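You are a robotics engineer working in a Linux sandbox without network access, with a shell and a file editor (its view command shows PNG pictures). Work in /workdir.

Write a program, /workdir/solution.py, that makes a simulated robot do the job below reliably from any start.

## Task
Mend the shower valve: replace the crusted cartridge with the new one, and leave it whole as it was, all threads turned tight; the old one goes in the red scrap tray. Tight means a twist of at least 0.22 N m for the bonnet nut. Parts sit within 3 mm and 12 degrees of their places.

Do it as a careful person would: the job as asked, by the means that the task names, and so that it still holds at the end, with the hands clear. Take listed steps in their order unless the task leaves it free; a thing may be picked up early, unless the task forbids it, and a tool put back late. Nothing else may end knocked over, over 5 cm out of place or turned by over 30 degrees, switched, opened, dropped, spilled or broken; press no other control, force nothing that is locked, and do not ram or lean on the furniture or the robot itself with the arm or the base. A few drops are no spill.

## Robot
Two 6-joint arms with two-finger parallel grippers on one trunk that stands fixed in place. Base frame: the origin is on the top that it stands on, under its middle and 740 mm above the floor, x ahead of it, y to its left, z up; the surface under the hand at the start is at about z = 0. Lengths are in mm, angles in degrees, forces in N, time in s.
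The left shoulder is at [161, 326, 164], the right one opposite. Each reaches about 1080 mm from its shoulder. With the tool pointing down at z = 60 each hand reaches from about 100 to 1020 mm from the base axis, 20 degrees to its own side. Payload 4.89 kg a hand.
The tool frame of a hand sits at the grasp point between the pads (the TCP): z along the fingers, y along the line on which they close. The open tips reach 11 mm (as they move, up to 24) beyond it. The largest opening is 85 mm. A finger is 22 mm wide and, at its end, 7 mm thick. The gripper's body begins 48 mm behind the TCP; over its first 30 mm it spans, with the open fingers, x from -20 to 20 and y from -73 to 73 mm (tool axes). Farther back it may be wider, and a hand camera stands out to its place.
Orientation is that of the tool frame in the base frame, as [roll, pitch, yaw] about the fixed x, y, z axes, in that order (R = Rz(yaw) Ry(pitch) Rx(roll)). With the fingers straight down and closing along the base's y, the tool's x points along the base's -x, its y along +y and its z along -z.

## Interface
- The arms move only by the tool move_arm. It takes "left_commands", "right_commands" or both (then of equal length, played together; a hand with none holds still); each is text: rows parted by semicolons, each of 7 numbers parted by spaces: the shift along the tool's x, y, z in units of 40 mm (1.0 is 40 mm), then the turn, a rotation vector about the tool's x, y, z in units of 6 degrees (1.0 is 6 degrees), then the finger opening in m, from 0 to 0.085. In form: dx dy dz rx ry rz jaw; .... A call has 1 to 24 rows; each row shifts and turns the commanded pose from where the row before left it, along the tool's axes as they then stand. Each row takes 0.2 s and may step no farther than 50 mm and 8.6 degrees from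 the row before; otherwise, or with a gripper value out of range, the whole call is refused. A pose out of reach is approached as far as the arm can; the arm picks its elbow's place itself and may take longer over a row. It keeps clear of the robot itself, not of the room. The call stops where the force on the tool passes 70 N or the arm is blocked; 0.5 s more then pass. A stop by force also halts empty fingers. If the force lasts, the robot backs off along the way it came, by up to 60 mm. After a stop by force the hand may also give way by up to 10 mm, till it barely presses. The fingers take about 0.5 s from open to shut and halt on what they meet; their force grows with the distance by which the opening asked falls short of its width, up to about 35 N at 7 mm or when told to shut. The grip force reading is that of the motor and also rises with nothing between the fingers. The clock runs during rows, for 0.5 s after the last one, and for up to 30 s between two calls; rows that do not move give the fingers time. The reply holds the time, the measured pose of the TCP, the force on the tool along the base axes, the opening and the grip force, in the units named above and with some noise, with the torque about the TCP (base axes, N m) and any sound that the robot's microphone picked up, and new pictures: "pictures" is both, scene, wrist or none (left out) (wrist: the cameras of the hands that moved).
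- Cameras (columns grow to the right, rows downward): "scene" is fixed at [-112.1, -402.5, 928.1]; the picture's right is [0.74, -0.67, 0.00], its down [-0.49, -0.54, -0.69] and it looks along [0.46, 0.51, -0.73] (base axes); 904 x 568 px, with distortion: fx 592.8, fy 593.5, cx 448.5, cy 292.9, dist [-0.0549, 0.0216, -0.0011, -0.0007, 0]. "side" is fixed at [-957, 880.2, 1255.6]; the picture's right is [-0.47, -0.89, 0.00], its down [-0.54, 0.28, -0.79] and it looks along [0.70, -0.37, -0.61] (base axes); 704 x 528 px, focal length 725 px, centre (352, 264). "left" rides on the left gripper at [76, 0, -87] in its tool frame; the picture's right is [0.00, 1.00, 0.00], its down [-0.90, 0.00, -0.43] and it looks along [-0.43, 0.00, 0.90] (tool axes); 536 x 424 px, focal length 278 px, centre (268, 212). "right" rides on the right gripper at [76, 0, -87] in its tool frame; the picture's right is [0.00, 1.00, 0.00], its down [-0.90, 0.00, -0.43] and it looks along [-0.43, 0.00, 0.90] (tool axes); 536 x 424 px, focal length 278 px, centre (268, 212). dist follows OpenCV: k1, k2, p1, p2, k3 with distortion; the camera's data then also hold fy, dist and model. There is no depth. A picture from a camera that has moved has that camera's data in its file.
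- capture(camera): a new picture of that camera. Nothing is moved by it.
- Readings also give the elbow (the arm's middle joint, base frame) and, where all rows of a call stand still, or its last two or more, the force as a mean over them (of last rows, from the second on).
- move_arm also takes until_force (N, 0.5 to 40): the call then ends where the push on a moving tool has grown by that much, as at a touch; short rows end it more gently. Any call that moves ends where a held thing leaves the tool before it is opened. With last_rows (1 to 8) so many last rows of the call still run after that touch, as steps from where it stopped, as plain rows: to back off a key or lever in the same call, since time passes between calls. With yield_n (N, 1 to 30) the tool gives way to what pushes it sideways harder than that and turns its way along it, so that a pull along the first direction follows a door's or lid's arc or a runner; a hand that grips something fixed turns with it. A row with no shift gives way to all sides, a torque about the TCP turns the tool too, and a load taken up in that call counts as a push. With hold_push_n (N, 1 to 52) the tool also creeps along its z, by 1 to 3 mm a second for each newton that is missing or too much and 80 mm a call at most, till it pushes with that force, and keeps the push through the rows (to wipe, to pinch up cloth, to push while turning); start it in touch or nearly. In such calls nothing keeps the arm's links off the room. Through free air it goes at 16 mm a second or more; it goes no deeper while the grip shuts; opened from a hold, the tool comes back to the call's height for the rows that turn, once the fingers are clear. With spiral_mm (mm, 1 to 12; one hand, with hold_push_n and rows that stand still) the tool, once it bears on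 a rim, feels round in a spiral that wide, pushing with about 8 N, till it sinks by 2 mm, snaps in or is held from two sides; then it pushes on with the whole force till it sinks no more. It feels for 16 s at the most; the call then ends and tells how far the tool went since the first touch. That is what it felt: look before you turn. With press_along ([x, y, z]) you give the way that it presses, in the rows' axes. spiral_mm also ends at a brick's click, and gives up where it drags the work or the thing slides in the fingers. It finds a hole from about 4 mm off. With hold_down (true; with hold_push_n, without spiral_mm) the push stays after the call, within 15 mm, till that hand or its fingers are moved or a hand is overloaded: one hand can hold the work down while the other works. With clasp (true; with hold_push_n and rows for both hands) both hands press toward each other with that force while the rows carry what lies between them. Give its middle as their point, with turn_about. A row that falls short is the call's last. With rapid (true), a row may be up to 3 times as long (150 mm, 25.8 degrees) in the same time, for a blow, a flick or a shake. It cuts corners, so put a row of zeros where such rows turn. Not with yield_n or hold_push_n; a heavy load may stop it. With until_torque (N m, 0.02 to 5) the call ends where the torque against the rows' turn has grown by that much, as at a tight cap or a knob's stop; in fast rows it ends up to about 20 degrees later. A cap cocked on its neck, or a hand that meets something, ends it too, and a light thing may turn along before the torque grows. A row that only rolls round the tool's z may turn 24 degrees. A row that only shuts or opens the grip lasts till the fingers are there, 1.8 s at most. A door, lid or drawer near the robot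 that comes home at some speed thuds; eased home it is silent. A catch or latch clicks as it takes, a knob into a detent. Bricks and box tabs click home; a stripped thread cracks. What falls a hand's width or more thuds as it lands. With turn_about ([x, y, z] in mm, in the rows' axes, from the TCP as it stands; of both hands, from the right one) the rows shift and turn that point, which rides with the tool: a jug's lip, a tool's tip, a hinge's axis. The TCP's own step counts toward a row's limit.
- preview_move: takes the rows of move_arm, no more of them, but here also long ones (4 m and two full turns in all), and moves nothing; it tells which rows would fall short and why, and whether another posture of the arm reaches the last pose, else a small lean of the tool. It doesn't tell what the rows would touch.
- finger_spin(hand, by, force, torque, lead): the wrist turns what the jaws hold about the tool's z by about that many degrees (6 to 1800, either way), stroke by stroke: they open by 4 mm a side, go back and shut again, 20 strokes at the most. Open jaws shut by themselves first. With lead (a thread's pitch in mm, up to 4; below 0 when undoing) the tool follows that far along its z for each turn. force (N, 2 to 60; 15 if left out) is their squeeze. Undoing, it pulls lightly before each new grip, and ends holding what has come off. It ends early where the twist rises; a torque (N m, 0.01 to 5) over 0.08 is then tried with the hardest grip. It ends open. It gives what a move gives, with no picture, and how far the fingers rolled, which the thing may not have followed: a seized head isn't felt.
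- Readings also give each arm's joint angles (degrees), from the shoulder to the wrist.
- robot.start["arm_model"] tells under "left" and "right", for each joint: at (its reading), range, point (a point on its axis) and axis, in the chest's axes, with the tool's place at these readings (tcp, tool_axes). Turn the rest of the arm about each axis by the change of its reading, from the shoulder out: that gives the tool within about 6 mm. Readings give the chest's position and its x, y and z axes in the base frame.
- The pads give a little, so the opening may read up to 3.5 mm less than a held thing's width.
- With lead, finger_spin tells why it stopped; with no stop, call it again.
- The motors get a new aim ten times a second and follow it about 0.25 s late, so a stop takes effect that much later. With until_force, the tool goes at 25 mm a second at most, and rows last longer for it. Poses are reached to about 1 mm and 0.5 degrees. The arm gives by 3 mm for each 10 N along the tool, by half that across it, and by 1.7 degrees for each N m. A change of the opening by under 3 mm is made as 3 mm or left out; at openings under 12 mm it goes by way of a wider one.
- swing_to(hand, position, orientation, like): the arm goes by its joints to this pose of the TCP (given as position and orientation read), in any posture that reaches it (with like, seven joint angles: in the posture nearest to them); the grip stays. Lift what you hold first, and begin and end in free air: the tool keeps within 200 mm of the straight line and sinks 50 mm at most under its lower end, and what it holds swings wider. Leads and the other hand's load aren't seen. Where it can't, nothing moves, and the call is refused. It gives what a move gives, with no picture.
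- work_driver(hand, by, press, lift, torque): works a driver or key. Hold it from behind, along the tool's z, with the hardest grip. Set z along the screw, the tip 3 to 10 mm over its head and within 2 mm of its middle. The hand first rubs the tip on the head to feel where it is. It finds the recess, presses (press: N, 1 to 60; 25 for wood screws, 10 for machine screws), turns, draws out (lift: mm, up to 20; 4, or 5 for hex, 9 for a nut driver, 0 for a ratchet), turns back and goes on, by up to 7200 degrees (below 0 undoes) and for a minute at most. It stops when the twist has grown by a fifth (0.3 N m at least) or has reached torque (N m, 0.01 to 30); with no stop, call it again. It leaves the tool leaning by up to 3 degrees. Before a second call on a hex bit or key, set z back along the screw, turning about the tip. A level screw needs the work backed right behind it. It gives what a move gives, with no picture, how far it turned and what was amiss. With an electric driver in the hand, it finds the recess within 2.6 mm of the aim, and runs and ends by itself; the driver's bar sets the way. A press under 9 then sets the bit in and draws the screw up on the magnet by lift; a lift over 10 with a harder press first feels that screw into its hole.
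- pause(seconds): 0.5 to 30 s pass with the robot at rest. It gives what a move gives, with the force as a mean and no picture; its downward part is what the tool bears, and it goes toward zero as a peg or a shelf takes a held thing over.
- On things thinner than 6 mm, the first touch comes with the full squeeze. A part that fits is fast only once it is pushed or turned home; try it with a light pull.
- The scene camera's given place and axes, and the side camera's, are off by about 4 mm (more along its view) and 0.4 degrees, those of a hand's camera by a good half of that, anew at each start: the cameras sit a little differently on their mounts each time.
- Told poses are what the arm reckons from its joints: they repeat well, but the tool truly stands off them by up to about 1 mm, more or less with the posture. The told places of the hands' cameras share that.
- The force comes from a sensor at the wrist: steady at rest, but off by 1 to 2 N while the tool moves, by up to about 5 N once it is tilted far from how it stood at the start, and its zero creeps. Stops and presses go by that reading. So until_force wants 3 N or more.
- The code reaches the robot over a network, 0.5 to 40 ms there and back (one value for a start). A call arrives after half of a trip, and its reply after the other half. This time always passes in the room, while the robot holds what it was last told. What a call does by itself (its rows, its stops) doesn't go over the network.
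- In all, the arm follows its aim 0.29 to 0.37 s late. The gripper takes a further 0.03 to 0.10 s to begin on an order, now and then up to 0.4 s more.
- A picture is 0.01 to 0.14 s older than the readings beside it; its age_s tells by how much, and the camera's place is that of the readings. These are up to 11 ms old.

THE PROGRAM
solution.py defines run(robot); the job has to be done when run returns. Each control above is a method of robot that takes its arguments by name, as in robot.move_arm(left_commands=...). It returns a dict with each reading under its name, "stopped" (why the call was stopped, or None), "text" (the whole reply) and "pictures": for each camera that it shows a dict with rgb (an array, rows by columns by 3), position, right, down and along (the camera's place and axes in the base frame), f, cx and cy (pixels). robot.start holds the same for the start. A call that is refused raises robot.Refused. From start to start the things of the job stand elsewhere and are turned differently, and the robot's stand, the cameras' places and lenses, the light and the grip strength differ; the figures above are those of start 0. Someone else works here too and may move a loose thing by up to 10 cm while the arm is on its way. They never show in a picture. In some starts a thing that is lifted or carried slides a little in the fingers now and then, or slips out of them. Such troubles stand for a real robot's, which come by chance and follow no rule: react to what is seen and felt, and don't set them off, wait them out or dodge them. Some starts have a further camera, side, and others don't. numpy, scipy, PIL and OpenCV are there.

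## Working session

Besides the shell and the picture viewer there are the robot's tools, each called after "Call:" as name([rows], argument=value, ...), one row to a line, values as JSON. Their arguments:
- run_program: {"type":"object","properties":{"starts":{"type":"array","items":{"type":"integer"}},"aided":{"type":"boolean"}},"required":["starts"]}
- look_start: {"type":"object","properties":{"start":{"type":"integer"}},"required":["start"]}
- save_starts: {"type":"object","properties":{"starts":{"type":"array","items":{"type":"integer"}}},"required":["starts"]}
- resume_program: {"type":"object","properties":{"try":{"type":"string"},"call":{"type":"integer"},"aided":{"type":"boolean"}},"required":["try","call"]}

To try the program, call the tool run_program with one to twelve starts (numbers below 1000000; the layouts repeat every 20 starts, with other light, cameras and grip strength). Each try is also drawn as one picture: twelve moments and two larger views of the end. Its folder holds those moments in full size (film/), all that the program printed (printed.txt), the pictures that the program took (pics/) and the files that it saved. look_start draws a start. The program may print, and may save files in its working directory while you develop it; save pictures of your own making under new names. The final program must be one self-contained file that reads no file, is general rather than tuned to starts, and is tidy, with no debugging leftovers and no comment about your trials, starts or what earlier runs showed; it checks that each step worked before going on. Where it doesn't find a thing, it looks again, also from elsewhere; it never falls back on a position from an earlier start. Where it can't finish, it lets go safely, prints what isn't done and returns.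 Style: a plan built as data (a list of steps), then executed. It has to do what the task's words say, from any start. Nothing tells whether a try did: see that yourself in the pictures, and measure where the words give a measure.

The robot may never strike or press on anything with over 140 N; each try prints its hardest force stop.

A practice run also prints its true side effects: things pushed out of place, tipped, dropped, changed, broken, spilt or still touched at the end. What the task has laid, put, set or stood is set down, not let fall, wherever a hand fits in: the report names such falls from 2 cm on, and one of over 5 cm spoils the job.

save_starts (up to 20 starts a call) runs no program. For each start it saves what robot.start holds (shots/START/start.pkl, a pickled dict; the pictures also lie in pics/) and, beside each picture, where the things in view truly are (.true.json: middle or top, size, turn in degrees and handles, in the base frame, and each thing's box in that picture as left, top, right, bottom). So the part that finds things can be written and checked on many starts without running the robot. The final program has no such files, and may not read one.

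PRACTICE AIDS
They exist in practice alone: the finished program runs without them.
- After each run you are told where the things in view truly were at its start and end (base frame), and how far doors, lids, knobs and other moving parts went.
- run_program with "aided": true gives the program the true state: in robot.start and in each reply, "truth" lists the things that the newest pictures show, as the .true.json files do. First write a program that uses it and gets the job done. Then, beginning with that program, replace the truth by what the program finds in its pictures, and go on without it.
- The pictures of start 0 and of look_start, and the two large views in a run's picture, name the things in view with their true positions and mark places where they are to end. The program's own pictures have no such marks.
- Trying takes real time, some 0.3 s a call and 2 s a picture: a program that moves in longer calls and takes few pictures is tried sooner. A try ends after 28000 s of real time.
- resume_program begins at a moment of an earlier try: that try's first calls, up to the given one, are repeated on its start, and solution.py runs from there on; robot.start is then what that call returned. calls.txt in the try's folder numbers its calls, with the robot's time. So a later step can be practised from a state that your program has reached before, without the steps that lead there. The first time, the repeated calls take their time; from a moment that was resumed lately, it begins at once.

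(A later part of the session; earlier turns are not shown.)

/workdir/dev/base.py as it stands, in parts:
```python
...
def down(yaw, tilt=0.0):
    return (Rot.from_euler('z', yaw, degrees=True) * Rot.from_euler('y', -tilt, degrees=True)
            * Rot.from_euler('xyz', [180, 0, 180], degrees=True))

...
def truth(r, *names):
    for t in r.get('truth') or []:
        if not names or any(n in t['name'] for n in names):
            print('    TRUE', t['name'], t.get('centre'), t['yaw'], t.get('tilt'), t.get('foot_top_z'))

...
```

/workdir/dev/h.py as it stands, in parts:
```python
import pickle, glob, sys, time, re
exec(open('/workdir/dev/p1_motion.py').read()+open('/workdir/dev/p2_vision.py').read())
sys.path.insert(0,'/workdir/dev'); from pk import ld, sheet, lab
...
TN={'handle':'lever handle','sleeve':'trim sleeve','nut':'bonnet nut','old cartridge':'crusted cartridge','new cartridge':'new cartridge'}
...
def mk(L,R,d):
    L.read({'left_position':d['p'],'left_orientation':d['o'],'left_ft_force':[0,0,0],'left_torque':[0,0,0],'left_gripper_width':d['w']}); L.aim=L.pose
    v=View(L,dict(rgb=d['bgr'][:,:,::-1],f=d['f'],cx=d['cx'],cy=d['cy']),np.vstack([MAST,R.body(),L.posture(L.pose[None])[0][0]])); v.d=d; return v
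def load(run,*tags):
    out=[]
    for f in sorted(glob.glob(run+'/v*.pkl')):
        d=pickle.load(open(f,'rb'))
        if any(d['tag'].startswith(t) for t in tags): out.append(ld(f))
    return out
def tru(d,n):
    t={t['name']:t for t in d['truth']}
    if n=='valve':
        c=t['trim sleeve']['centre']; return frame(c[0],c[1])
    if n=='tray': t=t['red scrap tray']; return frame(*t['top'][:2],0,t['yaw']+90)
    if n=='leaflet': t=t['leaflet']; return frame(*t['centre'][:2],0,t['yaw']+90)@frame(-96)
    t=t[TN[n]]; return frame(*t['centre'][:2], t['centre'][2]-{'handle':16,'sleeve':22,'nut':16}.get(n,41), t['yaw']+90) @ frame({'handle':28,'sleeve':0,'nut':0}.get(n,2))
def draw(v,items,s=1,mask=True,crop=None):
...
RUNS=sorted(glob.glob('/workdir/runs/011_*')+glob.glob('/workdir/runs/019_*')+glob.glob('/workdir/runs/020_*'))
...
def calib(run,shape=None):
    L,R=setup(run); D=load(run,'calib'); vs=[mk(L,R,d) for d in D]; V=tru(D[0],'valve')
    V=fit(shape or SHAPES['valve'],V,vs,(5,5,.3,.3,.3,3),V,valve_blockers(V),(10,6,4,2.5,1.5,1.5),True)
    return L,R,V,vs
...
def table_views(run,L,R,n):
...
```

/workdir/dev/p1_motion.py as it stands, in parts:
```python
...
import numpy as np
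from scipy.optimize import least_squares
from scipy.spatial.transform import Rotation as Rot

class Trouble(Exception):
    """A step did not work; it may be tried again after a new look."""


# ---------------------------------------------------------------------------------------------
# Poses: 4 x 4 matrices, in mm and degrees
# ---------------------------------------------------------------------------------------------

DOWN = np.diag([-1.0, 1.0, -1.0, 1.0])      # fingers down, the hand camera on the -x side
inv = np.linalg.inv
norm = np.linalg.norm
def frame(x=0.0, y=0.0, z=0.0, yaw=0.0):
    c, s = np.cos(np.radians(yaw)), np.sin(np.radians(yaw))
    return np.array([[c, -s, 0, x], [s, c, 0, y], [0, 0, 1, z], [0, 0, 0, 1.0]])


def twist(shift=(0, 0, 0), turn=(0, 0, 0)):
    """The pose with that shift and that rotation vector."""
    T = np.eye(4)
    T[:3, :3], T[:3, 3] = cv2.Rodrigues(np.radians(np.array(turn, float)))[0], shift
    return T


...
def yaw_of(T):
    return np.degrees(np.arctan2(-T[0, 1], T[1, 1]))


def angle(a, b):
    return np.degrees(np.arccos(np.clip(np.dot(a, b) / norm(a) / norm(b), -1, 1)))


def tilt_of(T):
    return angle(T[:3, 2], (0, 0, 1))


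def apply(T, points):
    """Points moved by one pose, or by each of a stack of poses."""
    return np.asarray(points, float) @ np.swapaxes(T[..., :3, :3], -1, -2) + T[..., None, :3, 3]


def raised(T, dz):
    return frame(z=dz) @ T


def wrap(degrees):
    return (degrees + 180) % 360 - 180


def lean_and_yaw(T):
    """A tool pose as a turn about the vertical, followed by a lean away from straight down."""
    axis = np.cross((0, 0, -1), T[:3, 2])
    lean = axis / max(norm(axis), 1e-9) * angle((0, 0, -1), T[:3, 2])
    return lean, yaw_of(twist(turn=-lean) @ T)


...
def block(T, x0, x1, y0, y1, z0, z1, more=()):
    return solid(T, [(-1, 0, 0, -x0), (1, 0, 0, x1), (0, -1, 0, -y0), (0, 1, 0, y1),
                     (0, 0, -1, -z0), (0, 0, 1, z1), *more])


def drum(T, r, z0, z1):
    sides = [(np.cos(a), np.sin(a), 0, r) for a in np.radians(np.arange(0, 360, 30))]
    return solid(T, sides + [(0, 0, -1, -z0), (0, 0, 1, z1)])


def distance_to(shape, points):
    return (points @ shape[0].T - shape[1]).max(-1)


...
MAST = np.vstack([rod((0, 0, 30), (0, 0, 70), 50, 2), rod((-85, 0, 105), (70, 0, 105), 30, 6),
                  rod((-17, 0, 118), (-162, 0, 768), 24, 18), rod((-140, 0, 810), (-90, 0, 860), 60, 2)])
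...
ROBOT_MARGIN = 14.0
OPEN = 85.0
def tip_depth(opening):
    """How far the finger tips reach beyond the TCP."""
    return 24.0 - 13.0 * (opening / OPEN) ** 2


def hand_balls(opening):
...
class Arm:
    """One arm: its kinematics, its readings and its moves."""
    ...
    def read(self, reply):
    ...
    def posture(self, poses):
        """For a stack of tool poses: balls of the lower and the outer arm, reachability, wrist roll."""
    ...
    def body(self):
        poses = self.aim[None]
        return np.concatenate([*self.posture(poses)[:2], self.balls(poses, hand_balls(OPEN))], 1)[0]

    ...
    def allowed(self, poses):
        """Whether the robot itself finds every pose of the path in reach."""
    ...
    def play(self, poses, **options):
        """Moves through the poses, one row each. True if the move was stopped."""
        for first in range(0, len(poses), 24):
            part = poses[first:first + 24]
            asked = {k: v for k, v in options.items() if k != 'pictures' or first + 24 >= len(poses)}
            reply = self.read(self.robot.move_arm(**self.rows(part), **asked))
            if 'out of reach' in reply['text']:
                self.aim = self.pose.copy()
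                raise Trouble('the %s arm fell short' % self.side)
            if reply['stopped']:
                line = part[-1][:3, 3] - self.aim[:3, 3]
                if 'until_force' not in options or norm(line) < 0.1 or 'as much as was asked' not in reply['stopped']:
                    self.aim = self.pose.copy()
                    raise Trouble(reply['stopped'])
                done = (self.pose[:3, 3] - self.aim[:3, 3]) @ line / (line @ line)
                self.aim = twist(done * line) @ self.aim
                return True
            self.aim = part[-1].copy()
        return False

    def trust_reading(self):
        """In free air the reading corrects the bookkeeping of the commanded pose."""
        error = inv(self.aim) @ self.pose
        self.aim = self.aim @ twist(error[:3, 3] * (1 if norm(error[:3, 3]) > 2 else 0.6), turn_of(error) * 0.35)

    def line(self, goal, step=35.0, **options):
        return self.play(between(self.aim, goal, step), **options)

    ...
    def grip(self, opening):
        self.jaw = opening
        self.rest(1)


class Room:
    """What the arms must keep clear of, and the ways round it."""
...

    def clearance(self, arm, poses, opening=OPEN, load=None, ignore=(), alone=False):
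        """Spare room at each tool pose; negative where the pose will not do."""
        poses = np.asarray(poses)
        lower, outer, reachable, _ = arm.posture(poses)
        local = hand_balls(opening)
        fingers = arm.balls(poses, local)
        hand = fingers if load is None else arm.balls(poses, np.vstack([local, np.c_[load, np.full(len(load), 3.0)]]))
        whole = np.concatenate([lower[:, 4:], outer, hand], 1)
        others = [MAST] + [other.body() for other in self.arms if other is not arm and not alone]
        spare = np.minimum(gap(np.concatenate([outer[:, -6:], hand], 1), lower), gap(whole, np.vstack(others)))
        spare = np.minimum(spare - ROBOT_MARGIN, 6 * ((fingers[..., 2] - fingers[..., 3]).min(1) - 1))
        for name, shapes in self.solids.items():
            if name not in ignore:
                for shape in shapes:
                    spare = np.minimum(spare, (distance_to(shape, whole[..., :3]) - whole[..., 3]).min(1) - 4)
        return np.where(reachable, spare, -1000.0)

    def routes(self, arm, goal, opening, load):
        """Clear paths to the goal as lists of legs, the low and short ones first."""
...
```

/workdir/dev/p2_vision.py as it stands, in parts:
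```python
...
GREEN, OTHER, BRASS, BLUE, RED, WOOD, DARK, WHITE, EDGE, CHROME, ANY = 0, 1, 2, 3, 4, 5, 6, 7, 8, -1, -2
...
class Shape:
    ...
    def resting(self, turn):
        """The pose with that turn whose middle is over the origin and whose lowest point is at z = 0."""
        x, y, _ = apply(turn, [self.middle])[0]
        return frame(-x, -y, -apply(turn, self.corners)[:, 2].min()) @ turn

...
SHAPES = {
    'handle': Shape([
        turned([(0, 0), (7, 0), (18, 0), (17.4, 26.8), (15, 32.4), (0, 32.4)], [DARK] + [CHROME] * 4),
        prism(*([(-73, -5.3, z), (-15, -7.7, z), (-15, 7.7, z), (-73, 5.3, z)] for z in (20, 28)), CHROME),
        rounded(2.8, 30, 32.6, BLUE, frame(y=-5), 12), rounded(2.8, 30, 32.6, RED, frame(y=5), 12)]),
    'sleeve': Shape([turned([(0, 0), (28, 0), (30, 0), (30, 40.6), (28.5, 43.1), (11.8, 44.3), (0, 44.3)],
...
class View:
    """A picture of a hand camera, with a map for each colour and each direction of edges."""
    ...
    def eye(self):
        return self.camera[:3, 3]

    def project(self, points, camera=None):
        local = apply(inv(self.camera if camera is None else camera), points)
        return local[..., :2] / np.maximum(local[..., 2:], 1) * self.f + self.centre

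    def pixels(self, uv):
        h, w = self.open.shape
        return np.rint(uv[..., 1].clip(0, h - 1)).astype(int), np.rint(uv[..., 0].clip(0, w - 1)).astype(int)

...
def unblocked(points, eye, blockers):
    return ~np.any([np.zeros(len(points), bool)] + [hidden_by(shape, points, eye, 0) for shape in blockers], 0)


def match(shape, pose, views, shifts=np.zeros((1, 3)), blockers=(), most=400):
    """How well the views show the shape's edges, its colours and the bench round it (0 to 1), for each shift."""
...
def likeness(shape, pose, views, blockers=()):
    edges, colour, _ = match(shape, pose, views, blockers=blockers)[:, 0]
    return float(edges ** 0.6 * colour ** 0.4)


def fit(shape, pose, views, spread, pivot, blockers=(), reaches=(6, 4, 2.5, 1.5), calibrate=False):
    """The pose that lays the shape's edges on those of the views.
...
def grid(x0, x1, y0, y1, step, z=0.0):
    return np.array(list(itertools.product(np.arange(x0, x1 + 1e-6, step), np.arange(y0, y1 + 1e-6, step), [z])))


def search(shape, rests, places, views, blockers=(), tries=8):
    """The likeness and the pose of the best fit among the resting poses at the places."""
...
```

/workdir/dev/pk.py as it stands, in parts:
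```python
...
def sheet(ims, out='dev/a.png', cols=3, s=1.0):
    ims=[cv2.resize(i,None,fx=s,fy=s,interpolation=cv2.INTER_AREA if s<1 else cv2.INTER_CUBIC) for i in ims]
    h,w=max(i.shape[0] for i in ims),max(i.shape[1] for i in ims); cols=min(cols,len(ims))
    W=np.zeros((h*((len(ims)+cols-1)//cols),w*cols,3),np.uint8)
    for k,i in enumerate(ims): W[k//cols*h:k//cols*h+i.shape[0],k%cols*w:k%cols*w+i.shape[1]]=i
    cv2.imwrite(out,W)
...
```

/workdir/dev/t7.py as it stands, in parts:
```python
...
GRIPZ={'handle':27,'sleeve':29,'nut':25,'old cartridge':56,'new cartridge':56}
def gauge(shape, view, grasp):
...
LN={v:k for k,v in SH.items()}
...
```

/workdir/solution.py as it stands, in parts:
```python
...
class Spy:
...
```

```bash
cd /workdir && cat dev/x1.py; cat runs/021_start24/printed.txt | cut -c1-220 | head -80; cat runs/020_start14/printed.txt | tail -12 | cut -c1-250
```

```text
def run(robot):
    robot = Spy(robot); L = Arm(robot, 'left'); L.jaw = 0
    def sh(tag=''):
        t = robot.truth.get('bonnet nut'); print(tag, L.pose[:3,3], '%.0f' % yaw_of(L.pose), 'F', L.force, 'T', L.torque, L.width, t and (t['yaw'], t['foot_top_z'][0]))
    sh()
    P0 = frame(310, 190, 80, 0) @ DOWN
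    L.line(P0); L.trust_reading()
    z = 80
    for k in range(3):
        L.line(frame(310, 190, 80, 0.7 * (k + 1)) @ DOWN); sh('break')
    yaw = 2.1
    for stroke in range(11):
        for k in range(4):
            yaw += 30; z += 1.5 * 30 / 360
            L.line(frame(310, 190, z + (2 if stroke > 6 else 0), yaw) @ DOWN, pictures='wrist' if k == 3 or stroke > 7 else 'none')
            if k == 3 or stroke > 7: sh('s%d' % stroke)
        if stroke == 10: break
        L.line(frame(310, 190, z, yaw) @ DOWN); L.grip(66); yaw = 0; L.line(frame(310, 190, z, yaw) @ DOWN); L.grip(0); L.trust_reading()
 [310.  189.7  80.4] -0 F [-0.8  1.5  1.7] T [-0.25  0.01  0.13] 54.1 (-90.0, 55.0)
break [310.  189.7  80.2] 1 F [-0.6 -0.5  2.1] T [-0.09  0.05 -0.12] 54.1 (-89.0, 55.0)
break [310.  189.8  80.1] 1 F [-1.4  1.5  5.9] T [-0.31  0.09  0.02] 54.1 (-89.0, 55.0)
break [310.  189.8  80. ] 2 F [ 1.4 -0.4  0.2] T [-0.22  0.08 -0.1 ] 54.1 (-88.0, 55.0)
s0 [309.9 189.8  80.2] 122 F [-0.9  1.1  5. ] T [-0.27  0.43 -0.01] 54.1 (32.0, 56.0)
s1 [309.8 190.3  80.4] 120 F [-0.6  1.2  2.3] T [-0.41  0.54 -0.04] 54.1 (152.0, 56.0)
s2 [309.9 190.   80.5] 120 F [-1.1 -1.8  0. ] T [ 0.41 -0.64 -0.05] 54.1 (-87.0, 57.0)
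s3 [309.7 190.1  81. ] 120 F [ 1.3 -0.6 -0.3] T [ 0.05  0.18 -0.06] 54.1 (33.0, 57.0)
s4 [310.  189.9  81.6] 120 F [-0.2 -0.5 -0.2] T [ 0.03 -0.01 -0.05] 54.1 (153.0, 58.0)
s5 [309.6 190.2  83. ] 120 F [-1.2  0.2  3.3] T [ 0.05  0.02 -0.05] 54.1 (-87.0, 59.0)
s6 [310.  189.9  82.4] 120 F [-1.8 -2.3  1. ] T [-0.21  0.16 -0.04] 54.1 (33.0, 59.0)
s7 [309.7 190.2  83.5] 120 F [-0.2 -0.5 -6.6] T [ 0.01 -0.05 -0.04] 54.1 (152.0, 60.0)
s8 [309.9 189.9  83.6] 30 F [-0.6 -4.  -5.2] T [-0.09 -0.2  -0.05] 54.1 (-178.0, 60.0)
s8 [309.9 189.8  83.8] 60 F [-1.  -3.2 -4.9] T [-0.16 -0.28 -0.05] 54.1 (-148.0, 60.0)
s8 [309.9 189.8  84. ] 90 F [-0.7 -3.8 -4.2] T [ 0.04 -0.06 -0.05] 54.1 (-118.0, 60.0)
s8 [309.8 189.7  84.2] 120 F [-1.3 -3.9 -1.9] T [ 0.09 -0.04 -0.05] 54.1 (-88.0, 60.0)
s9 [309.8 190.2  85.5] 30 F [ 0.4  0.1 -0.5] T [-0.04 -0.01  0.  ] 54.1 (-58.0, 62.0)
s9 [309.8 190.2  86.1] 60 F [ 0.   0.  -1.3] T [ 0.01 -0.01 -0.01] 54.1 (-28.0, 62.0)
s9 [309.7 190.2  85.9] 90 F [ 0.4 -0.3 -0.5] T [ 0.05  0.05 -0.01] 54.1 (2.0, 62.0)
s9 [309.7 190.3  86.2] 120 F [ 0.3 -0.1 -0.6] T [0.02 0.04 0.  ] 54.1 (33.0, 62.0)
s10 [309.8 190.5  86.6] 30 F [ 0.2 -0.3 -1.4] T [ 0.02  0.03 -0.02] 54.1 (63.0, 63.0)
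s10 [309.7 190.5  86.4] 60 F [ 0.  -0.8 -1.1] T [ 0.07  0.01 -0.02] 54.1 (93.0, 63.0)
s10 [309.7 190.6  86.2] 90 F [ 0.1 -0.5 -0.7] T [ 0.03  0.01 -0.01] 54.1 (123.0, 63.0)
s10 [309.6 190.6  86.4] 120 F [ 0.2 -0.3 -0.9] T [-0.01  0.03  0.  ] 54.1 (153.0, 63.0)
   now [260.0, -60.0, 71.0] 144.0 0 [55.0, 87.0]
pick sleeve [325. 380.   0.] turn 0 clear 1 call 165
put sleeve [260. -60.  50.] err 1.3 [-0.2  0.6  0.5]
   now [260.0, -60.0, 73.0] -90.0 0 [51.0, 95.0]
   [185 434s move_arm] heard: snap
  press sleeve 2.0424913494809687 [ 0.9 -1.5  4.2]
   now [260.0, -60.0, 72.0] -90.0 0 [50.0, 94.0]
pick handle [425. 279.   0.] turn 0 clear 6 call 193
put handle [260. -60.  97.] err 1.1 [-0.3  0.1  0.3]
   now [231.0, -60.0, 114.0] -91.0 0 [98.0, 130.0]
  press handle 0.5999999999999943 [ 0.  -0.7  2. ]
   now [231.0, -60.0, 114.0] -91.0 0 [98.0, 130.0]
```

```bash
cd /workdir && cat > dev/t11.py <<'EOF'
exec(open('dev/t7.py').read().split('for run in RUNS')[0])
out=[]
for run in RUNS[int(sys.argv[1]):int(sys.argv[2])]:
    L,R,V,_=calib(run); k=0
    for d in load(run,'held'):
        n=LN[d['tag'].split()[1]]
        v=mk(L,R,d)
        try: T=tru(d,n)
        except KeyError: continue
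        t=[t for t in d['truth'] if t['name']==TN[n]][0]
        if d['w']<5: continue
        T0=frame(*v.tool[:2,3],v.tool[2,3]-GRIPZ[n],yaw_of(T) if n not in('nut','sleeve') else yaw_of(v.tool)); G=inv(v.tool)@T0
        (s1,P1),(s2,P2)=gauge(SHAPES[n],v,G)
        c=(apply(P2,[SHAPES[n].middle])[0]-t['centre'])@v.tool[:3,:3]
        where='valve' if norm(v.tool[:2,3]-V[:2,3])<5 else 'bench'
        out.append((d['file'],n,where,t['tilt'],s1,s2,*c,tilt_of(P2),wrap(yaw_of(P2)-yaw_of(T)),v.tool[2,3]))
pickle.dump(out,open('dev/o11_%s.pkl'%sys.argv[1],'wb'))
EOF
(python3 dev/t11.py 0 10 &  python3 dev/t11.py 10 20; wait); python3 - <<'EOF'
import pickle,numpy as np
np.set_printoptions(precision=2, suppress=True, linewidth=170)
o=pickle.load(open('dev/o11_0.pkl','rb'))+pickle.load(open('dev/o11_10.pkl','rb'))
for n in ('handle','sleeve','nut','old cartridge','new cartridge'):
    for w in('valve','bench'):
        a=np.array([r[3:] for r in o if r[1]==n and r[2]==w]); a[:,6]-=a[:,0]
        a=a[:,2:8]
        print(n,w,len(a),'\n  mean',a.mean(0),'std',a.std(0),'\n  min',a.min(0),'max',a.max(0))
for r in o:
    if abs(r[9]-r[3])>2.5 or abs(r[6])>2.5 or abs(r[8])>2 or r[5]<.75: print(r[0][-22:],r[1:3],np.array(r[3:]))
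EOF
```

```text
handle valve 53 
  mean [ 0.94 -1.54 -0.03  0.55  0.77  0.12] std [0.01 0.74 0.34 0.85 0.7  0.29] 
  min [ 0.88 -4.77 -0.94 -1.39 -0.39 -0.63] max [ 0.96 -0.22  0.78  3.82  3.11  0.75]
handle bench 42 
  mean [ 0.94 -1.94 -0.05  0.65  1.13  0.11] std [0.01 0.44 0.26 0.47 0.42 0.18] 
  min [ 0.92 -2.96 -0.62 -0.95  0.18 -0.33] max [ 0.96 -0.96  0.36  1.49  2.35  0.41]
sleeve valve 47 
  mean [ 0.9  -0.77  0.02  0.    1.35 -0.18] std [0.04 1.69 0.3  0.9  2.61 2.87] 
  min [  0.8   -2.85  -0.73  -5.12  -0.61 -13.8 ] max [ 0.95  9.45  0.63  1.67 16.03  5.73]
sleeve bench 46 
  mean [ 0.94 -0.47 -0.01 -0.    0.4  -1.6 ] std [0.02 0.57 0.49 0.38 0.38 4.77] 
  min [  0.9   -1.82  -0.91  -1.26  -0.47 -14.72] max [0.97 1.27 1.1  0.71 1.47 1.01]
nut valve 64 
  mean [ 0.87 -0.89 -0.05  0.03  0.32 22.55] std [ 0.06  0.4   0.31  0.34  0.36 96.17] 
  min [   0.79   -1.67   -0.7    -0.49   -0.65 -157.21] max [  0.95   0.39   0.9    0.67   1.15 179.68]
nut bench 43 
  mean [ 0.91 -1.03  0.03  0.2   0.29  1.97] std [  0.01   0.39   0.36   0.36   0.36 109.16] 
  min [   0.89   -1.79   -0.63   -0.39   -0.85 -179.9 ] max [  0.93  -0.22   1.3    1.07   0.97 179.73]
old cartridge valve 30 
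  mean [ 0.86 -0.53 -0.12 -0.08  0.74 -0.14] std [0.06 0.74 0.34 0.81 0.74 0.26] 
  min [ 0.76 -3.07 -0.73 -1.03  0.1  -0.65] max [0.93 0.39 0.77 2.59 3.14 0.53]
old cartridge bench 15 
  mean [ 0.91 -0.48  0.06  0.05  0.5   0.04] std [0.01 0.42 0.27 0.68 0.48 0.2 ] 
  min [ 0.88 -1.12 -0.28 -1.43  0.11 -0.31] max [0.93 0.39 0.57 1.23 1.93 0.41]
new cartridge valve 14 
  mean [ 0.88 -0.43  0.1  -0.02  0.46 -0.4 ] std [0.03 0.36 0.39 0.36 0.26 1.33] 
  min [ 0.81 -0.95 -0.73 -0.55 -0.09 -3.88] max [0.93 0.2  0.63 0.77 0.9  0.75]
new cartridge bench 30 
  mean [ 0.84 -0.69  0.11 -0.18  0.29 -0.4 ] std [0.04 0.53 0.3  0.54 0.16 0.91] 
  min [ 0.75 -1.77 -0.61 -1.    0.06 -2.96] max [0.9  0.19 0.61 1.58 0.64 0.52]
ns/011_start0/v030.pkl ('old cartridge', 'valve') [ 0.    0.73  0.8  -3.07  0.19  2.36  3.14 -0.62 95.  ]
ns/011_start9/v011.pkl ('handle', 'valve') [  2.     0.95   0.94  -2.66   0.78   1.51   4.21  -0.54 122.2 ]
ns/011_start9/v012.pkl ('handle', 'valve') [  3.     0.46   0.93  -2.74   0.39   2.33   4.93  -0.24 158.7 ]
ns/011_start9/v062.pkl ('handle', 'bench') [ 0.    0.66  0.93 -2.96  0.31  1.49  2.35  0.13 23.9 ]
ns/011_start9/v063.pkl ('handle', 'bench') [ 0.    0.66  0.94 -2.75  0.15  1.05  1.51  0.23 41.7 ]
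ns/019_start1/v017.pkl ('sleeve', 'valve') [ 0.    0.66  0.85 -1.81  0.01  0.02  4.27  0.69 82.6 ]
s/019_start10/v012.pkl ('handle', 'valve') [  1.     0.95   0.95  -4.77   0.45   3.82   4.11  -0.63 158.2 ]
ns/019_start5/v017.pkl ('sleeve', 'valve') [ 0.    0.66  0.85  0.79  0.25 -1.25  5.91  1.93 82.3 ]
ns/019_start6/v017.pkl ('sleeve', 'valve') [ 0.    0.47  0.8  -2.5  -0.12  0.82  2.9  -0.12 82.1 ]
ns/019_start6/v030.pkl ('old cartridge', 'valve') [ 0.    0.76  0.78 -2.94  0.55  2.59  2.87  0.53 94.7 ]
ns/019_start7/v017.pkl ('sleeve', 'valve') [ 0.    0.49  0.85 -1.26 -0.03 -0.26  4.43  0.5  83.  ]
ns/019_start8/v013.pkl ('handle', 'bench') [ 1.    0.72  0.95 -2.63 -0.13  0.62  2.44  0.02 43.1 ]
ns/019_start8/v017.pkl ('sleeve', 'valve') [ 0.    0.66  0.86 -1.35  0.43 -0.16  4.19 -1.01 83.1 ]
s/020_start14/v019.pkl ('sleeve', 'valve') [ 0.    0.84  0.85 -2.26  0.17  0.45  3.84  0.76 79.8 ]
s/020_start14/v068.pkl ('handle', 'valve') [  0.     0.94   0.94  -3.54   0.41   2.39   3.09  -0.31 159.3 ]
s/020_start15/v020.pkl ('sleeve', 'valve') [ 0.    0.82  0.84 -2.81 -0.23  0.66  3.1  -0.94 79.3 ]
s/020_start18/v019.pkl ('sleeve', 'valve') [ 0.    0.8   0.86 -2.85 -0.24  0.59  2.57 -0.77 80.  ]
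s/020_start19/v019.pkl ('sleeve', 'valve') [ 0.    0.78  0.82 -2.63 -0.07  0.38  3.3  -0.49 79.4 ]
s/020_start24/v019.pkl ('sleeve', 'valve') [ 0.    0.8   0.85  9.45 -0.04 -5.12 16.03  1.51 80.2 ]
```

```bash
cd /workdir && cat > dev/t12.py <<'EOF'
exec(open('dev/h.py').read())
ims=[]
for run in RUNS[12:16]:
    L,R,V,_=calib(run)
    vs=table_views(run,L,R,'handle')
    if not vs: continue
    T=tru(vs[0].d,'handle'); T[2,3]=0
    P=fit(SHAPES['handle'],T,vs[:2],(3,3,.1,.1,.1,3),T,reaches=(5,3,2,1.5))
    ims.append(draw(vs[-1],[('handle',P)],4,False,(210,70,330,350)))
sheet(ims,cols=4)
EOF
python3 dev/t12.py
```

```text
(no output)
```

View /workdir/dev/a.png

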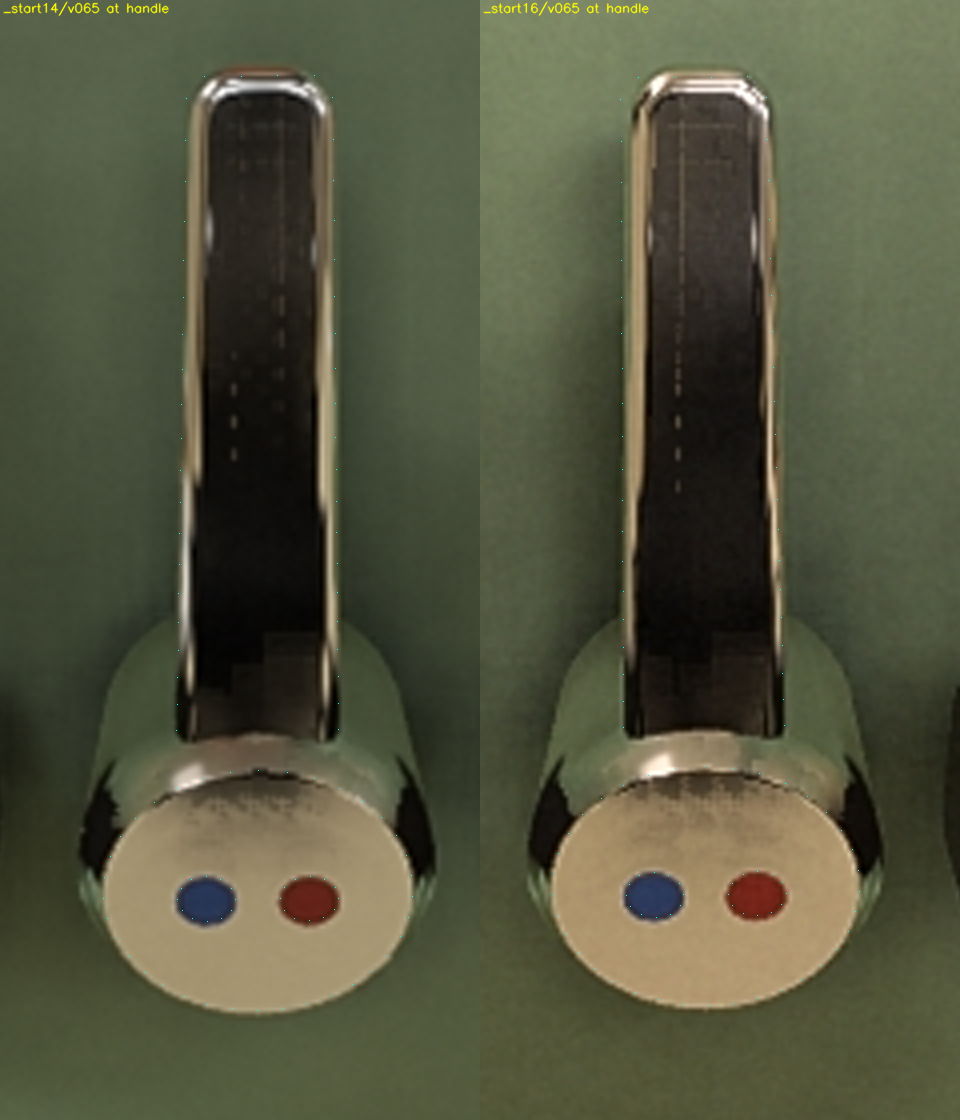

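```bash
cd /workdir && python3 - <<'EOF'
import re
s=open('dev/p1_motion.py').read()
s=s.replace("from scipy.optimize import least_squares\n","")
s=s.replace('''    """A step did not work; it may be tried again after a new look."""
''','''    """A step did not work; it may be tried again after a new look."""


class OutOfReach(Trouble):
    """The working arm finds no way; the other one may."""
''')
s=s.replace("(opening / OPEN) ** 2","(opening / OPEN) ** 2.7")
s=s.replace('''def apply(T, points):''','''def lean_of(tools):
    """How far a tool pose, or each of a stack of them, points away from straight down."""
    return np.degrees(np.arccos(np.clip(-tools[..., 2, 2], -1, 1)))


def apply(T, points):''')
s=s.replace('''    lean = axis / max(norm(axis), 1e-9) * angle((0, 0, -1), T[:3, 2])''','''    lean = axis / max(norm(axis), 1e-9) * lean_of(T)''')
s=s.replace('''def angle(a, b):
    return np.degrees(np.arccos(np.clip(np.dot(a, b) / norm(a) / norm(b), -1, 1)))


def tilt_of(T):
    return angle(T[:3, 2], (0, 0, 1))
''','''def tilt_of(T):
    return np.degrees(np.arccos(np.clip(T[2, 2], -1, 1)))
''')
s=s.replace('''        spare = np.minimum(spare - ROBOT_MARGIN, 6 * ((fingers[..., 2] - fingers[..., 3]).min(1) - 1))
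''','''        low = np.concatenate([outer, fingers], 1)
        spare = np.minimum(spare - ROBOT_MARGIN, 6 * ((low[..., 2] - low[..., 3]).min(1) - 1))
''')
s=s.replace(''', ignore=(), alone=False):''',''', ignore=()):''').replace(" if other is not arm and not alone]"," if other is not arm]")
s=s.replace('''                line = part[-1][:3, 3] - self.aim[:3, 3]
                if 'until_force' not in options or norm(line) < 0.1 or 'as much as was asked' not in reply['stopped']:
                    self.aim = self.pose.copy()
                    raise Trouble(reply['stopped'])
                done = (self.pose[:3, 3] - self.aim[:3, 3]) @ line / (line @ line)
                self.aim = twist(done * line) @ self.aim
                return True
''','''                line, start, self.aim = part[-1][:3, 3] - self.aim[:3, 3], self.aim, self.pose.copy()
                if 'as much as was asked' not in reply['stopped']:
                    raise Trouble(reply['stopped'])
                if 'until_force' in options:
                    self.aim = twist((self.pose[:3, 3] - start[:3, 3]) @ line / (line @ line) * line) @ start
                return True
''')
open('dev/p1_motion.py','w').write(s)
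EOF
cat > dev/p3_job.py <<'EOF'


# ---------------------------------------------------------------------------------------------
# The parts: how they rest, how they are gripped and where they belong
# ---------------------------------------------------------------------------------------------

@dataclass(frozen=True)
class Part:
    width: float            # of its round body
    height: float
    grip: float             # the TCP above its foot when it stands
    seat: float             # its foot above the bench when it is home on the valve
    proud: float            # how much higher it sits before it is pressed or screwed home
    keyed: bool
    pressed_with: float     # the opening with which the finger tips meet its top


PARTS = {
    'handle': Part(36, 32.4, 28, 97.5, 0, True, 0),
    'sleeve': Part(60, 44.3, 30, 50, 1, False, 32),
    'nut': Part(54, 32.3, 25, 55, 5, False, 32),
    'old cartridge': Part(35, 82.4, 56, 36, 0, True, 0),
    'new cartridge': Part(35, 82.4, 56, 36, 0, True, 0),
}
PITCH = 1.5                 # of the nut's thread
TWIST = 0.4                 # N m that the nut is tightened to; 0.22 are asked for
TRAY_FLOOR = 4.0
MOST_LEAN = 68.0


def bulk(name, T):
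    """Convex solids that enclose the thing."""
    if name == 'valve':
        return [block(T, -85, 85, -120, 120, 0, 12), block(T, -85, 85, -11, 11, 0, 38),
                block(T, -11, 11, -115, 115, 0, 38), drum(T, 60, 0, 50), drum(T, 22, 0, 66)]
    if name == 'tray':
        return [block(T, -80, 80, -65, 65, 0, 30)]
    if name == 'leaflet':
        return [block(T, 0, 193, -210, 210, 0, 265, [(-0.87, 0, 0.49, 0)])]
    if name == 'handle':
        return [drum(T, 18, 0, 33), block(T, -74, 0, -8, 8, 19, 29)]
    if name.endswith('cartridge'):
        return [drum(T, 18, 0, 46), drum(T, 10.5, 0, 62), drum(T, 4.5, 0, 83)]
    return [drum(T, PARTS[name].width / 2, 0, PARTS[name].height)]


def rolled(x=0.0, y=0.0, z=0.0):
    """A turn about x, y and z, the last one first."""
    return twist(turn=(x, 0, 0)) @ twist(turn=(0, y, 0)) @ frame(yaw=z)


def rests(name):
    """The ways in which the thing can rest on the bench, the upright one first."""
    tipped = {'handle': [rolled(90, 0, 10), rolled(-90, 0, -10), rolled(180)],
              'sleeve': [rolled(0, 90), rolled(180)], 'nut': [rolled(0, 90), rolled(180)],
              'old cartridge': [rolled(0, 90, 135)], 'new cartridge': [rolled(0, 90, 135)]}
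    return [SHAPES[name].resting(turn) for turn in [np.eye(4)] + tipped.get(name, [])]


def headings(name, rest, step):
    """The rest at every yaw at which it looks different."""
    if name in ('sleeve', 'nut') and abs(rest[2, 2]) > 0.99:
        return [rest]
    return [frame(yaw=yaw) @ rest for yaw in range(0, 180 if name in ('valve', 'tray') else 360, step)]


def grasps(name, upright):
    """Tool poses in the part's frame, each with the width between the pads and a cost."""
    part = PARTS[name]
    if upright:
        turns = [a for a in range(-180, 180, 15) if not part.keyed or abs(abs(a) - 90) >= 60]
        return [(frame(0, 0, part.grip, a) @ DOWN, part.width, abs(a) / 30 * part.keyed) for a in turns]
    if name == 'handle':
        pinches = [(frame(0, 0, 16), 36), (frame(-48, 0, 24), 13), (frame(-48, 0, 24) @ rolled(90), 8)]
    else:
        pinches = [(frame(0, 0, min(part.height / 2, 26), a), part.width) for a in range(0, 180, 15)]
    return [(centre @ rolled(0, swing, flip) @ DOWN @ frame(z=-back), width, back / 3)
            for centre, width in pinches for swing in range(0, 360, 10) for flip in (0, 180) for back in (0, 6, 12, 17)]


def middle_of(name, pose):
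    return apply(pose, [SHAPES[name].middle])[0]


def opening_for(width):
    return min(OPEN, width + 22)


# ---------------------------------------------------------------------------------------------
# Looking
# ---------------------------------------------------------------------------------------------

TOURS = [[(250, 150, 0), (400, 150, 0), (260, -80, 0), (350, 400, -90)],
         [(350, 150, -90), (330, -80, -90), (300, -250, -45), (250, 0, -170), (300, 200, 90), (380, 560, 45),
          (560, 420, 0), (560, -200, 0)]]
TOUR_HEIGHT = 380.0
CELL = 8.0
BENCH_X, BENCH_Y = (-160, 800), (-800, 880)
SURE, LIKELY = 0.84, 0.62


class Watcher:
    """Moves a hand camera about and keeps track of where the things are."""

    def __init__(self, robot):
        self.robot = robot
        self.arm, self.idle = Arm(robot, 'left'), Arm(robot, 'right')
        self.room = Room([self.arm, self.idle])
        self.places = {}                    # name -> the pose in which it was seen last
        self.bench = None                   # for each cell: 1 bare bench, 0 something else, -1 not seen

    def note(self, name, pose):
        self.places[name] = pose
        self.room.solids[name] = bulk(name, pose)

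    def solids(self, *but):
        return [shape for name, shapes in self.room.solids.items() if name not in but for shape in shapes]

    def travel(self, goal, load=None):
        """Takes the hand to the goal through free air. False if there is no way."""
        arm = self.arm
        for legs in itertools.islice(self.room.routes(arm, goal, arm.jaw or arm.width, load), 8):
            path = [T for leg in legs for T in leg + leg[-1:]]
            if arm.allowed(path):
                arm.play(path)
                arm.trust_reading()
                return True
        return False

    def change_arms(self):
        """Folds the working arm away, high up, and goes on with the other one."""
        arm = self.arm
        if not self.travel(frame(*arm.foot[:2], 680, 45 * arm.hand) @ frame(190, 134 * arm.hand) @ DOWN):
            raise Trouble('the %s arm cannot be folded away' % arm.side)
        self.arm, self.idle = self.idle, arm

    def look(self):
        arm = self.arm
        arm.rest(1, pictures='wrist')
        balls = np.vstack([MAST, self.idle.body(), arm.posture(arm.pose[None])[0][0]])
        return View(arm, arm.reply['pictures'][arm.side], balls)

    def tour(self, viewpoints):
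        """Views from high above; they also tell where the bench is bare."""
        self.arm.jaw, views = OPEN, []
        for x, y, yaw in viewpoints:
            goal = frame(x, -self.arm.hand * y, TOUR_HEIGHT, -self.arm.hand * yaw) @ DOWN
            if self.room.clearance(self.arm, [goal])[0] > 0 and self.travel(goal):
                views.append(self.look())
        if not views:
            raise OutOfReach('no view of the bench')
        return views

    def close_views(self, point, count=2):
        """Views of the point from different sides."""
        arm, views = self.arm, []
        arm.jaw = OPEN
        ways = sorted(itertools.product(range(-180, 180, 30), (0, 40, 90, 140), (0, 70, 160)),
                      key=lambda way: abs(wrap(way[0] - yaw_of(arm.aim))) / 3 + way[1] + way[2])
        goals = np.array([frame(*point, yaw) @ frame(ahead, 0, up) @ DOWN for yaw, ahead, up in ways])
        misses = 0
        for goal in goals[self.room.clearance(arm, goals) > 3]:
            if all(abs(wrap(yaw_of(goal) - yaw_of(view.tool))) > 80 for view in views):
                if self.travel(goal):
                    views.append(self.look())
                else:
                    misses += 1
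            if len(views) == count or misses == 4:
                break
        return views

    def map_bench(self, views):
        """Notes where the bench is bare; gives the places of small things that are not known yet."""
        cells = grid(*BENCH_X, *BENCH_Y, CELL, 15)
        green, count = np.zeros(len(cells)), np.zeros(len(cells))
        for view in views:
            rows, columns = view.pixels(view.project(cells))
            seen = (view.open[rows, columns] > 0) & unblocked(cells, view.eye, self.solids())
            green += seen * view.maps[GREEN][rows, columns]
            count += seen
        seen = np.where(count > 0, green > 0.5 * count, -1).reshape(len(np.unique(cells[:, 0])), -1)
        self.bench = seen if self.bench is None else np.where(seen < 0, self.bench, seen)
        _, _, sizes, centres = cv2.connectedComponentsWithStats((seen == 0).astype(np.uint8))
        near_bench = cv2.blur((seen == 1).astype(np.float32), (15, 15))
        return [np.array([BENCH_X[0] + CELL * i, BENCH_Y[0] + CELL * j, 0])
                for (j, i), area in zip(centres, sizes[:, 4]) if 4 <= area <= 200 and near_bench[int(i), int(j)] > 0.3]

    def survey(self):
        """Finds the valve, the tray and the leaflet, and sees whether the valve is put together."""
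        views, found = [], {}
        for viewpoints in TOURS:
            views += self.tour(viewpoints)
            found = {name: self.find_large(name, views) for name in ('valve', 'tray', 'leaflet')}
            if min(score for score, _ in found.values()) > 0.45:
                break
        for name, (score, pose) in found.items():
            if score > 0.4:
                self.note(name, pose)
        if not {'valve', 'tray'} <= set(self.places):
            raise Trouble('the valve or the tray is not to be seen')
        valve = self.places['valve']
        for name in ('old cartridge', 'nut', 'sleeve', 'handle'):
            self.note(name, raised(valve, PARTS[name].seat))
        self.room.solids['handle'] += bulk('handle', self.places['handle'] @ frame(yaw=180))
        close = self.calibrate(views)
        turns = [self.places['valve'] @ frame(yaw=yaw) for yaw in (0, 180)]
        valve = max(turns, key=lambda T: self.refit('handle', raised(T, PARTS['handle'].seat), close)[0])
        self.note('valve', valve)
        for name in ('old cartridge', 'nut', 'sleeve', 'handle'):
            self.note(name, raised(valve, PARTS[name].seat))
        self.map_bench(views)
        return True

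    def find_large(self, name, views):
        step = 20 if name == 'leaflet' else 10
        poses = headings(name, rests(name)[0], 10)
        if name == 'leaflet':
            poses = [pose for pose in poses if abs(yaw_of(pose)) <= 60]
        return search(SHAPES[name], poses, grid(100, 760, -400, 640, step), views)

    def calibrate(self, views=()):
        """Measures the valve and the camera's mount from views all round the valve."""
        valve = self.places['valve']
        close = self.close_views(raised(valve, 175)[:3, 3], 4)
        if len(close) < 2:
            raise OutOfReach('the valve cannot be seen from close by')
        blockers = self.solids('valve') + bulk('valve', valve)[1:3]
        valve = fit(SHAPES['valve'], valve, close + list(views), (8, 8, 0.03, 0.03, 0.03, 4), valve, blockers,
                    (14, 10, 6, 4, 2.5, 1.5, 1.5), calibrate=True)
        if likeness(SHAPES['valve'], valve, close, blockers) < 0.55:
            raise Trouble('the valve does not look as it should')
        self.note('valve', frame(*valve[:2, 3], 0, yaw_of(valve)))
        return close

    def refit(self, name, pose, views, spread=(5, 5, 3, 3, 3, 5)):
        blockers = self.solids(name, 'tray')
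        pose = fit(SHAPES[name], pose, views, spread, twist(middle_of(name, pose)), blockers)
        return likeness(SHAPES[name], pose, views, blockers), pose

    def supports(self, centre, reach):
        """Places round the centre, each at the height of what a thing would rest on there."""
        places = grid(centre[0] - reach, centre[0] + reach, centre[1] - reach, centre[1] + reach, 4)
        board, _, _, plate, _ = self.room.solids['valve']
        for shape, height in ((self.room.solids['tray'][0], TRAY_FLOOR), (board, 12), (plate, 50)):
            places[distance_to(shape, places * (1, 1, 0) + (0, 0, 1)) < 0, 2] = height
        return places

    def recognise(self, name, centre, views):
        """The likeness and the pose of the thing near the centre."""
        found = [self.refit(name, self.places[name], views)] if name in self.places else [(0.0, None)]
        if found[0][0] > SURE:
            return found[0]
        shape, blockers = SHAPES[name], self.solids(name, 'tray')
        places = self.supports(centre, 132) if name in PARTS else grid(
            centre[0] - 130, centre[0] + 130, centre[1] - 130, centre[1] + 130, 6)
        if name in PARTS and norm(self.places['valve'][:2, 3] - centre[:2]) < 130:
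            axis = np.array([(*self.places['valve'][:2, 3], z) for z in np.arange(PARTS[name].seat, 122, 2.5)])
            upright = [frame(yaw=yaw_of(pose)) for pose in headings(name, np.eye(4), 10)]
            found.append(search(shape, upright, axis, views, blockers, 4))
        for rest in rests(name):
            if max(score for score, _ in found) <= SURE + 0.04:
                found.append(search(shape, headings(name, rest, 12), places, views, blockers, 5))
        return max(found, key=lambda pair: pair[0])

    def settled(self, name, pose, views):
        """The pose with what is known added: on the valve's axis, or flat on the bench."""
        valve = self.places['valve']
        if name in PARTS and not PARTS[name].keyed and tilt_of(pose) < 6 and name in self.places:
            pose = pose @ frame(yaw=yaw_of(self.places[name]) - yaw_of(pose))
        if tilt_of(pose) < 6 and norm(pose[:2, 3] - valve[:2, 3]) < 2.5:
            return frame(*valve[:2, 3], pose[2, 3], yaw_of(pose))
        if tilt_of(pose) < 5 and abs(pose[2, 3]) < 2.5:
            return self.refit(name, frame(*pose[:2, 3], 0, yaw_of(pose)), views, (3, 3, 0.01, 0.01, 0.01, 3))[1]
        return pose

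    def guesses(self, name):
        """Places worth a close look, the likeliest first."""
        last = self.places[name][:3, 3] if name in self.places else self.places['valve'][:3, 3]
        if name in self.places:
            yield last
        for viewpoints in TOURS:
            views = self.tour(viewpoints)
            if name in PARTS:
                yield from sorted(self.map_bench(views), key=lambda place: norm(place - last))[:6]
            else:
                yield self.find_large(name, views)[1][:3, 3]
        if name in PARTS:
            yield from (self.places[thing][:3, 3] for thing in ('valve', 'tray'))

    def locate(self, name):
        """Looks for the thing, from close by and if need be all over the bench, and gives its pose."""
        size = np.ptp(SHAPES[name].corners, axis=0)
        for guess in self.guesses(name):
            for _ in range(2):
                views = self.close_views((*guess[:2], max(guess[2] + size[2] + 45, size[0], 110)))
                score, pose = self.recognise(name, guess, views) if views else (0.0, None)
                if score < 0.5:
                    break
                if score > LIKELY and norm(pose[:2, 3] - guess[:2]) < 50:
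                    self.note(name, self.settled(name, pose, views))
                    return self.places[name]
                guess = pose[:3, 3]
            self.room.solids.pop(name if name in PARTS else None, None)
        raise OutOfReach('the %s is not to be seen' % name)

    def confirm(self, name, view, within):
        """Makes sure that the thing is still where it was seen."""
        score, pose = self.refit(name, self.places[name], [view], (2, 2, 0.05, 0.05, 0.05, 2))
        if score < 0.5 or norm(middle_of(name, pose) - middle_of(name, self.places[name])) > within:
            raise Trouble('the %s is no longer where it was' % name)


# ---------------------------------------------------------------------------------------------
# Handling
# ---------------------------------------------------------------------------------------------

STANDOFF = 70.0
NUDGES = [(0, 0), (0, 0), (1.2, 0), (-2.4, 0), (1.2, 3), (0, -6), (0, 3)]     # along the tool's x, and about its z


class Handler(Watcher):
    """Takes parts up and sets them down. Goals are lists of (cost, pose of the part)."""

    def __init__(self, robot):
        super().__init__(robot)
        self.held = None                    # the name of the part in the fingers
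        self.hold = np.eye(4)               # its pose in the tool frame
        self.slid = False

    def on_valve(self, pose):
        return norm(pose[:2, 3] - self.places['valve'][:2, 3]) < 12 and tilt_of(pose) < 25

    def in_tray(self, name, pose):
        x, y, z = apply(inv(self.places['tray']), [middle_of(name, pose)])[0]
        return abs(x) < 70 and abs(y) < 55 and z < TRAY_FLOOR + PARTS[name].height / 2 + 5

    def parking(self, name):
        """Goals on bare bench beside the valve: upright if it can be, else one step nearer to that."""
        valve, cells = self.places['valve'], grid(*BENCH_X, *BENCH_Y, CELL)
        bare = cv2.distanceTransform((self.bench == 1).astype(np.uint8), cv2.DIST_L2, 3).ravel() * CELL
        cells, bare = cells[bare > 40], bare[bare > 40]
        apart = np.min([distance_to(shape, cells + (0, 0, 8)) for shape in self.solids(name)], 0)
        reach = np.min([norm(cells - foot, axis=1) for foot in (self.arm.foot, self.idle.foot, (0, 0, 0))], 0)
        costs = (norm(cells - valve[:3, 3], axis=1) + 4 * (95 - np.minimum(apart, bare + 20)).clip(0)
                 + 2 * (280 - reach).clip(0) + 1000 * (apart < 55)) / 25
        turns = [(0.8 * tilt_of(rest), rest) for rest in rests(name)]
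        if name == 'handle':
            turns += [(20, SHAPES[name].resting(rolled(roll))) for roll in (25, -25)]
            turns += [(92, SHAPES[name].resting(rolled(roll))) for roll in (113, -113)]
        goals = []
        for _ in range(5):
            k = costs.argmin()
            goals += [(costs[k] + cost + abs(yaw) / 25, frame(*cells[k], yaw_of(valve) + yaw) @ rest)
                      for cost, rest in turns for yaw in range(-180, 180, 30)]
            costs = np.where(norm(cells - cells[k], axis=1) < 80, np.inf, costs)
        return goals

    def room_for_hand(self, name, poses, grasp, width):
        """Spare room for the hand that takes or leaves the part at each of the poses."""
        tools, spare = poses @ grasp, np.full(len(poses), -1000.0)
        usable = np.flatnonzero(lean_of(tools) <= MOST_LEAN)
        if len(usable):
            tools, first = tools[usable], poses[usable[0]]
            ignore = [name] + ['tray'] * int(self.in_tray(name, first))
            if self.on_valve(first):
                ignore += ['valve'] + [other for other in PARTS if other in self.places and self.on_valve(self.places[other])]
            spare[usable] = np.min([self.room.clearance(self.arm, tools @ frame(z=-back), opening, ignore=ignore)
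                                    for back, opening in ((0, width), (0, opening_for(width)), (STANDOFF, OPEN))], 0)
        return spare

    def merits(self, name, goals, grasp, width, cap=20.0):
        costs, poses = (np.array(column) for column in zip(*goals))
        spare = np.minimum(self.room_for_hand(name, poses, grasp, width), cap)
        return np.where(spare > 0, spare / 2 - costs - lean_of(poses @ grasp) / 10, -np.inf)

    def choose_grasps(self, name, pose, goals):
        """The grasps, best first, with which the part can be taken and also be left at one of the goals."""
        options = []
        for grasp, width, cost in grasps(name, tilt_of(pose) < (25 if self.on_valve(pose) else 8)):
            spare = self.room_for_hand(name, pose[None], grasp, width)[0]
            if spare > 0:
                merit = self.merits(name, goals, grasp, width, min(spare, 20)).max()
                turn = abs(wrap(yaw_of(pose @ grasp) - yaw_of(self.arm.aim)))
                options.append((merit - cost - lean_of(pose @ grasp) / 10 - turn / 200, grasp, width))
        return [option[1:] for option in sorted(options, key=lambda option: -option[0]) if option[0] > -np.inf]

    def reach_round(self, name, pose, choices):
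        """Brings the open fingers round the part, with the first of the grasps to which there is a way."""
        arm = self.arm
        for grasp, width in choices[:4]:
            arm.jaw = opening_for(width)
            if self.travel(pose @ grasp @ frame(z=-STANDOFF)):
                self.confirm(name, self.look(), 3)
                if arm.line(pose @ grasp, 5, until_force=8):
                    raise Trouble('the fingers touched something on their way to the %s' % name)
                self.confirm(name, self.look(), 3)
                return width
        raise OutOfReach('no way to the %s' % name)

    def take(self, name, pose, choices):
        arm = self.arm
        width = self.reach_round(name, pose, choices)
        arm.grip(0)
        if abs(arm.width - width) > 5:
            raise Trouble('the fingers missed the %s' % name)
        hold = inv(arm.pose) @ pose
        if tilt_of(pose) < 1:
            hold[1, 3] = 0
        if name == 'nut' and self.on_valve(pose):
            self.unscrew(pose[2, 3])
        self.held, self.hold, self.slid = name, hold, False
        del self.room.solids[name]
        self.lift()

    def unscrew(self, foot):
        """Turns the gripped nut, stroke by stroke, until a light pull lifts it."""
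        arm, part = self.arm, PARTS['nut']
        start, rise, top = arm.aim, 0.0, max(0, part.seat + part.proud - foot)
        ignore = ['valve', 'nut', 'old cartridge', 'new cartridge']
        ends = []
        for way in (1, -1):
            spare = self.room.clearance(arm, [start @ frame(yaw=way * a) for a in range(5, 80, 5)], 70, ignore=ignore)
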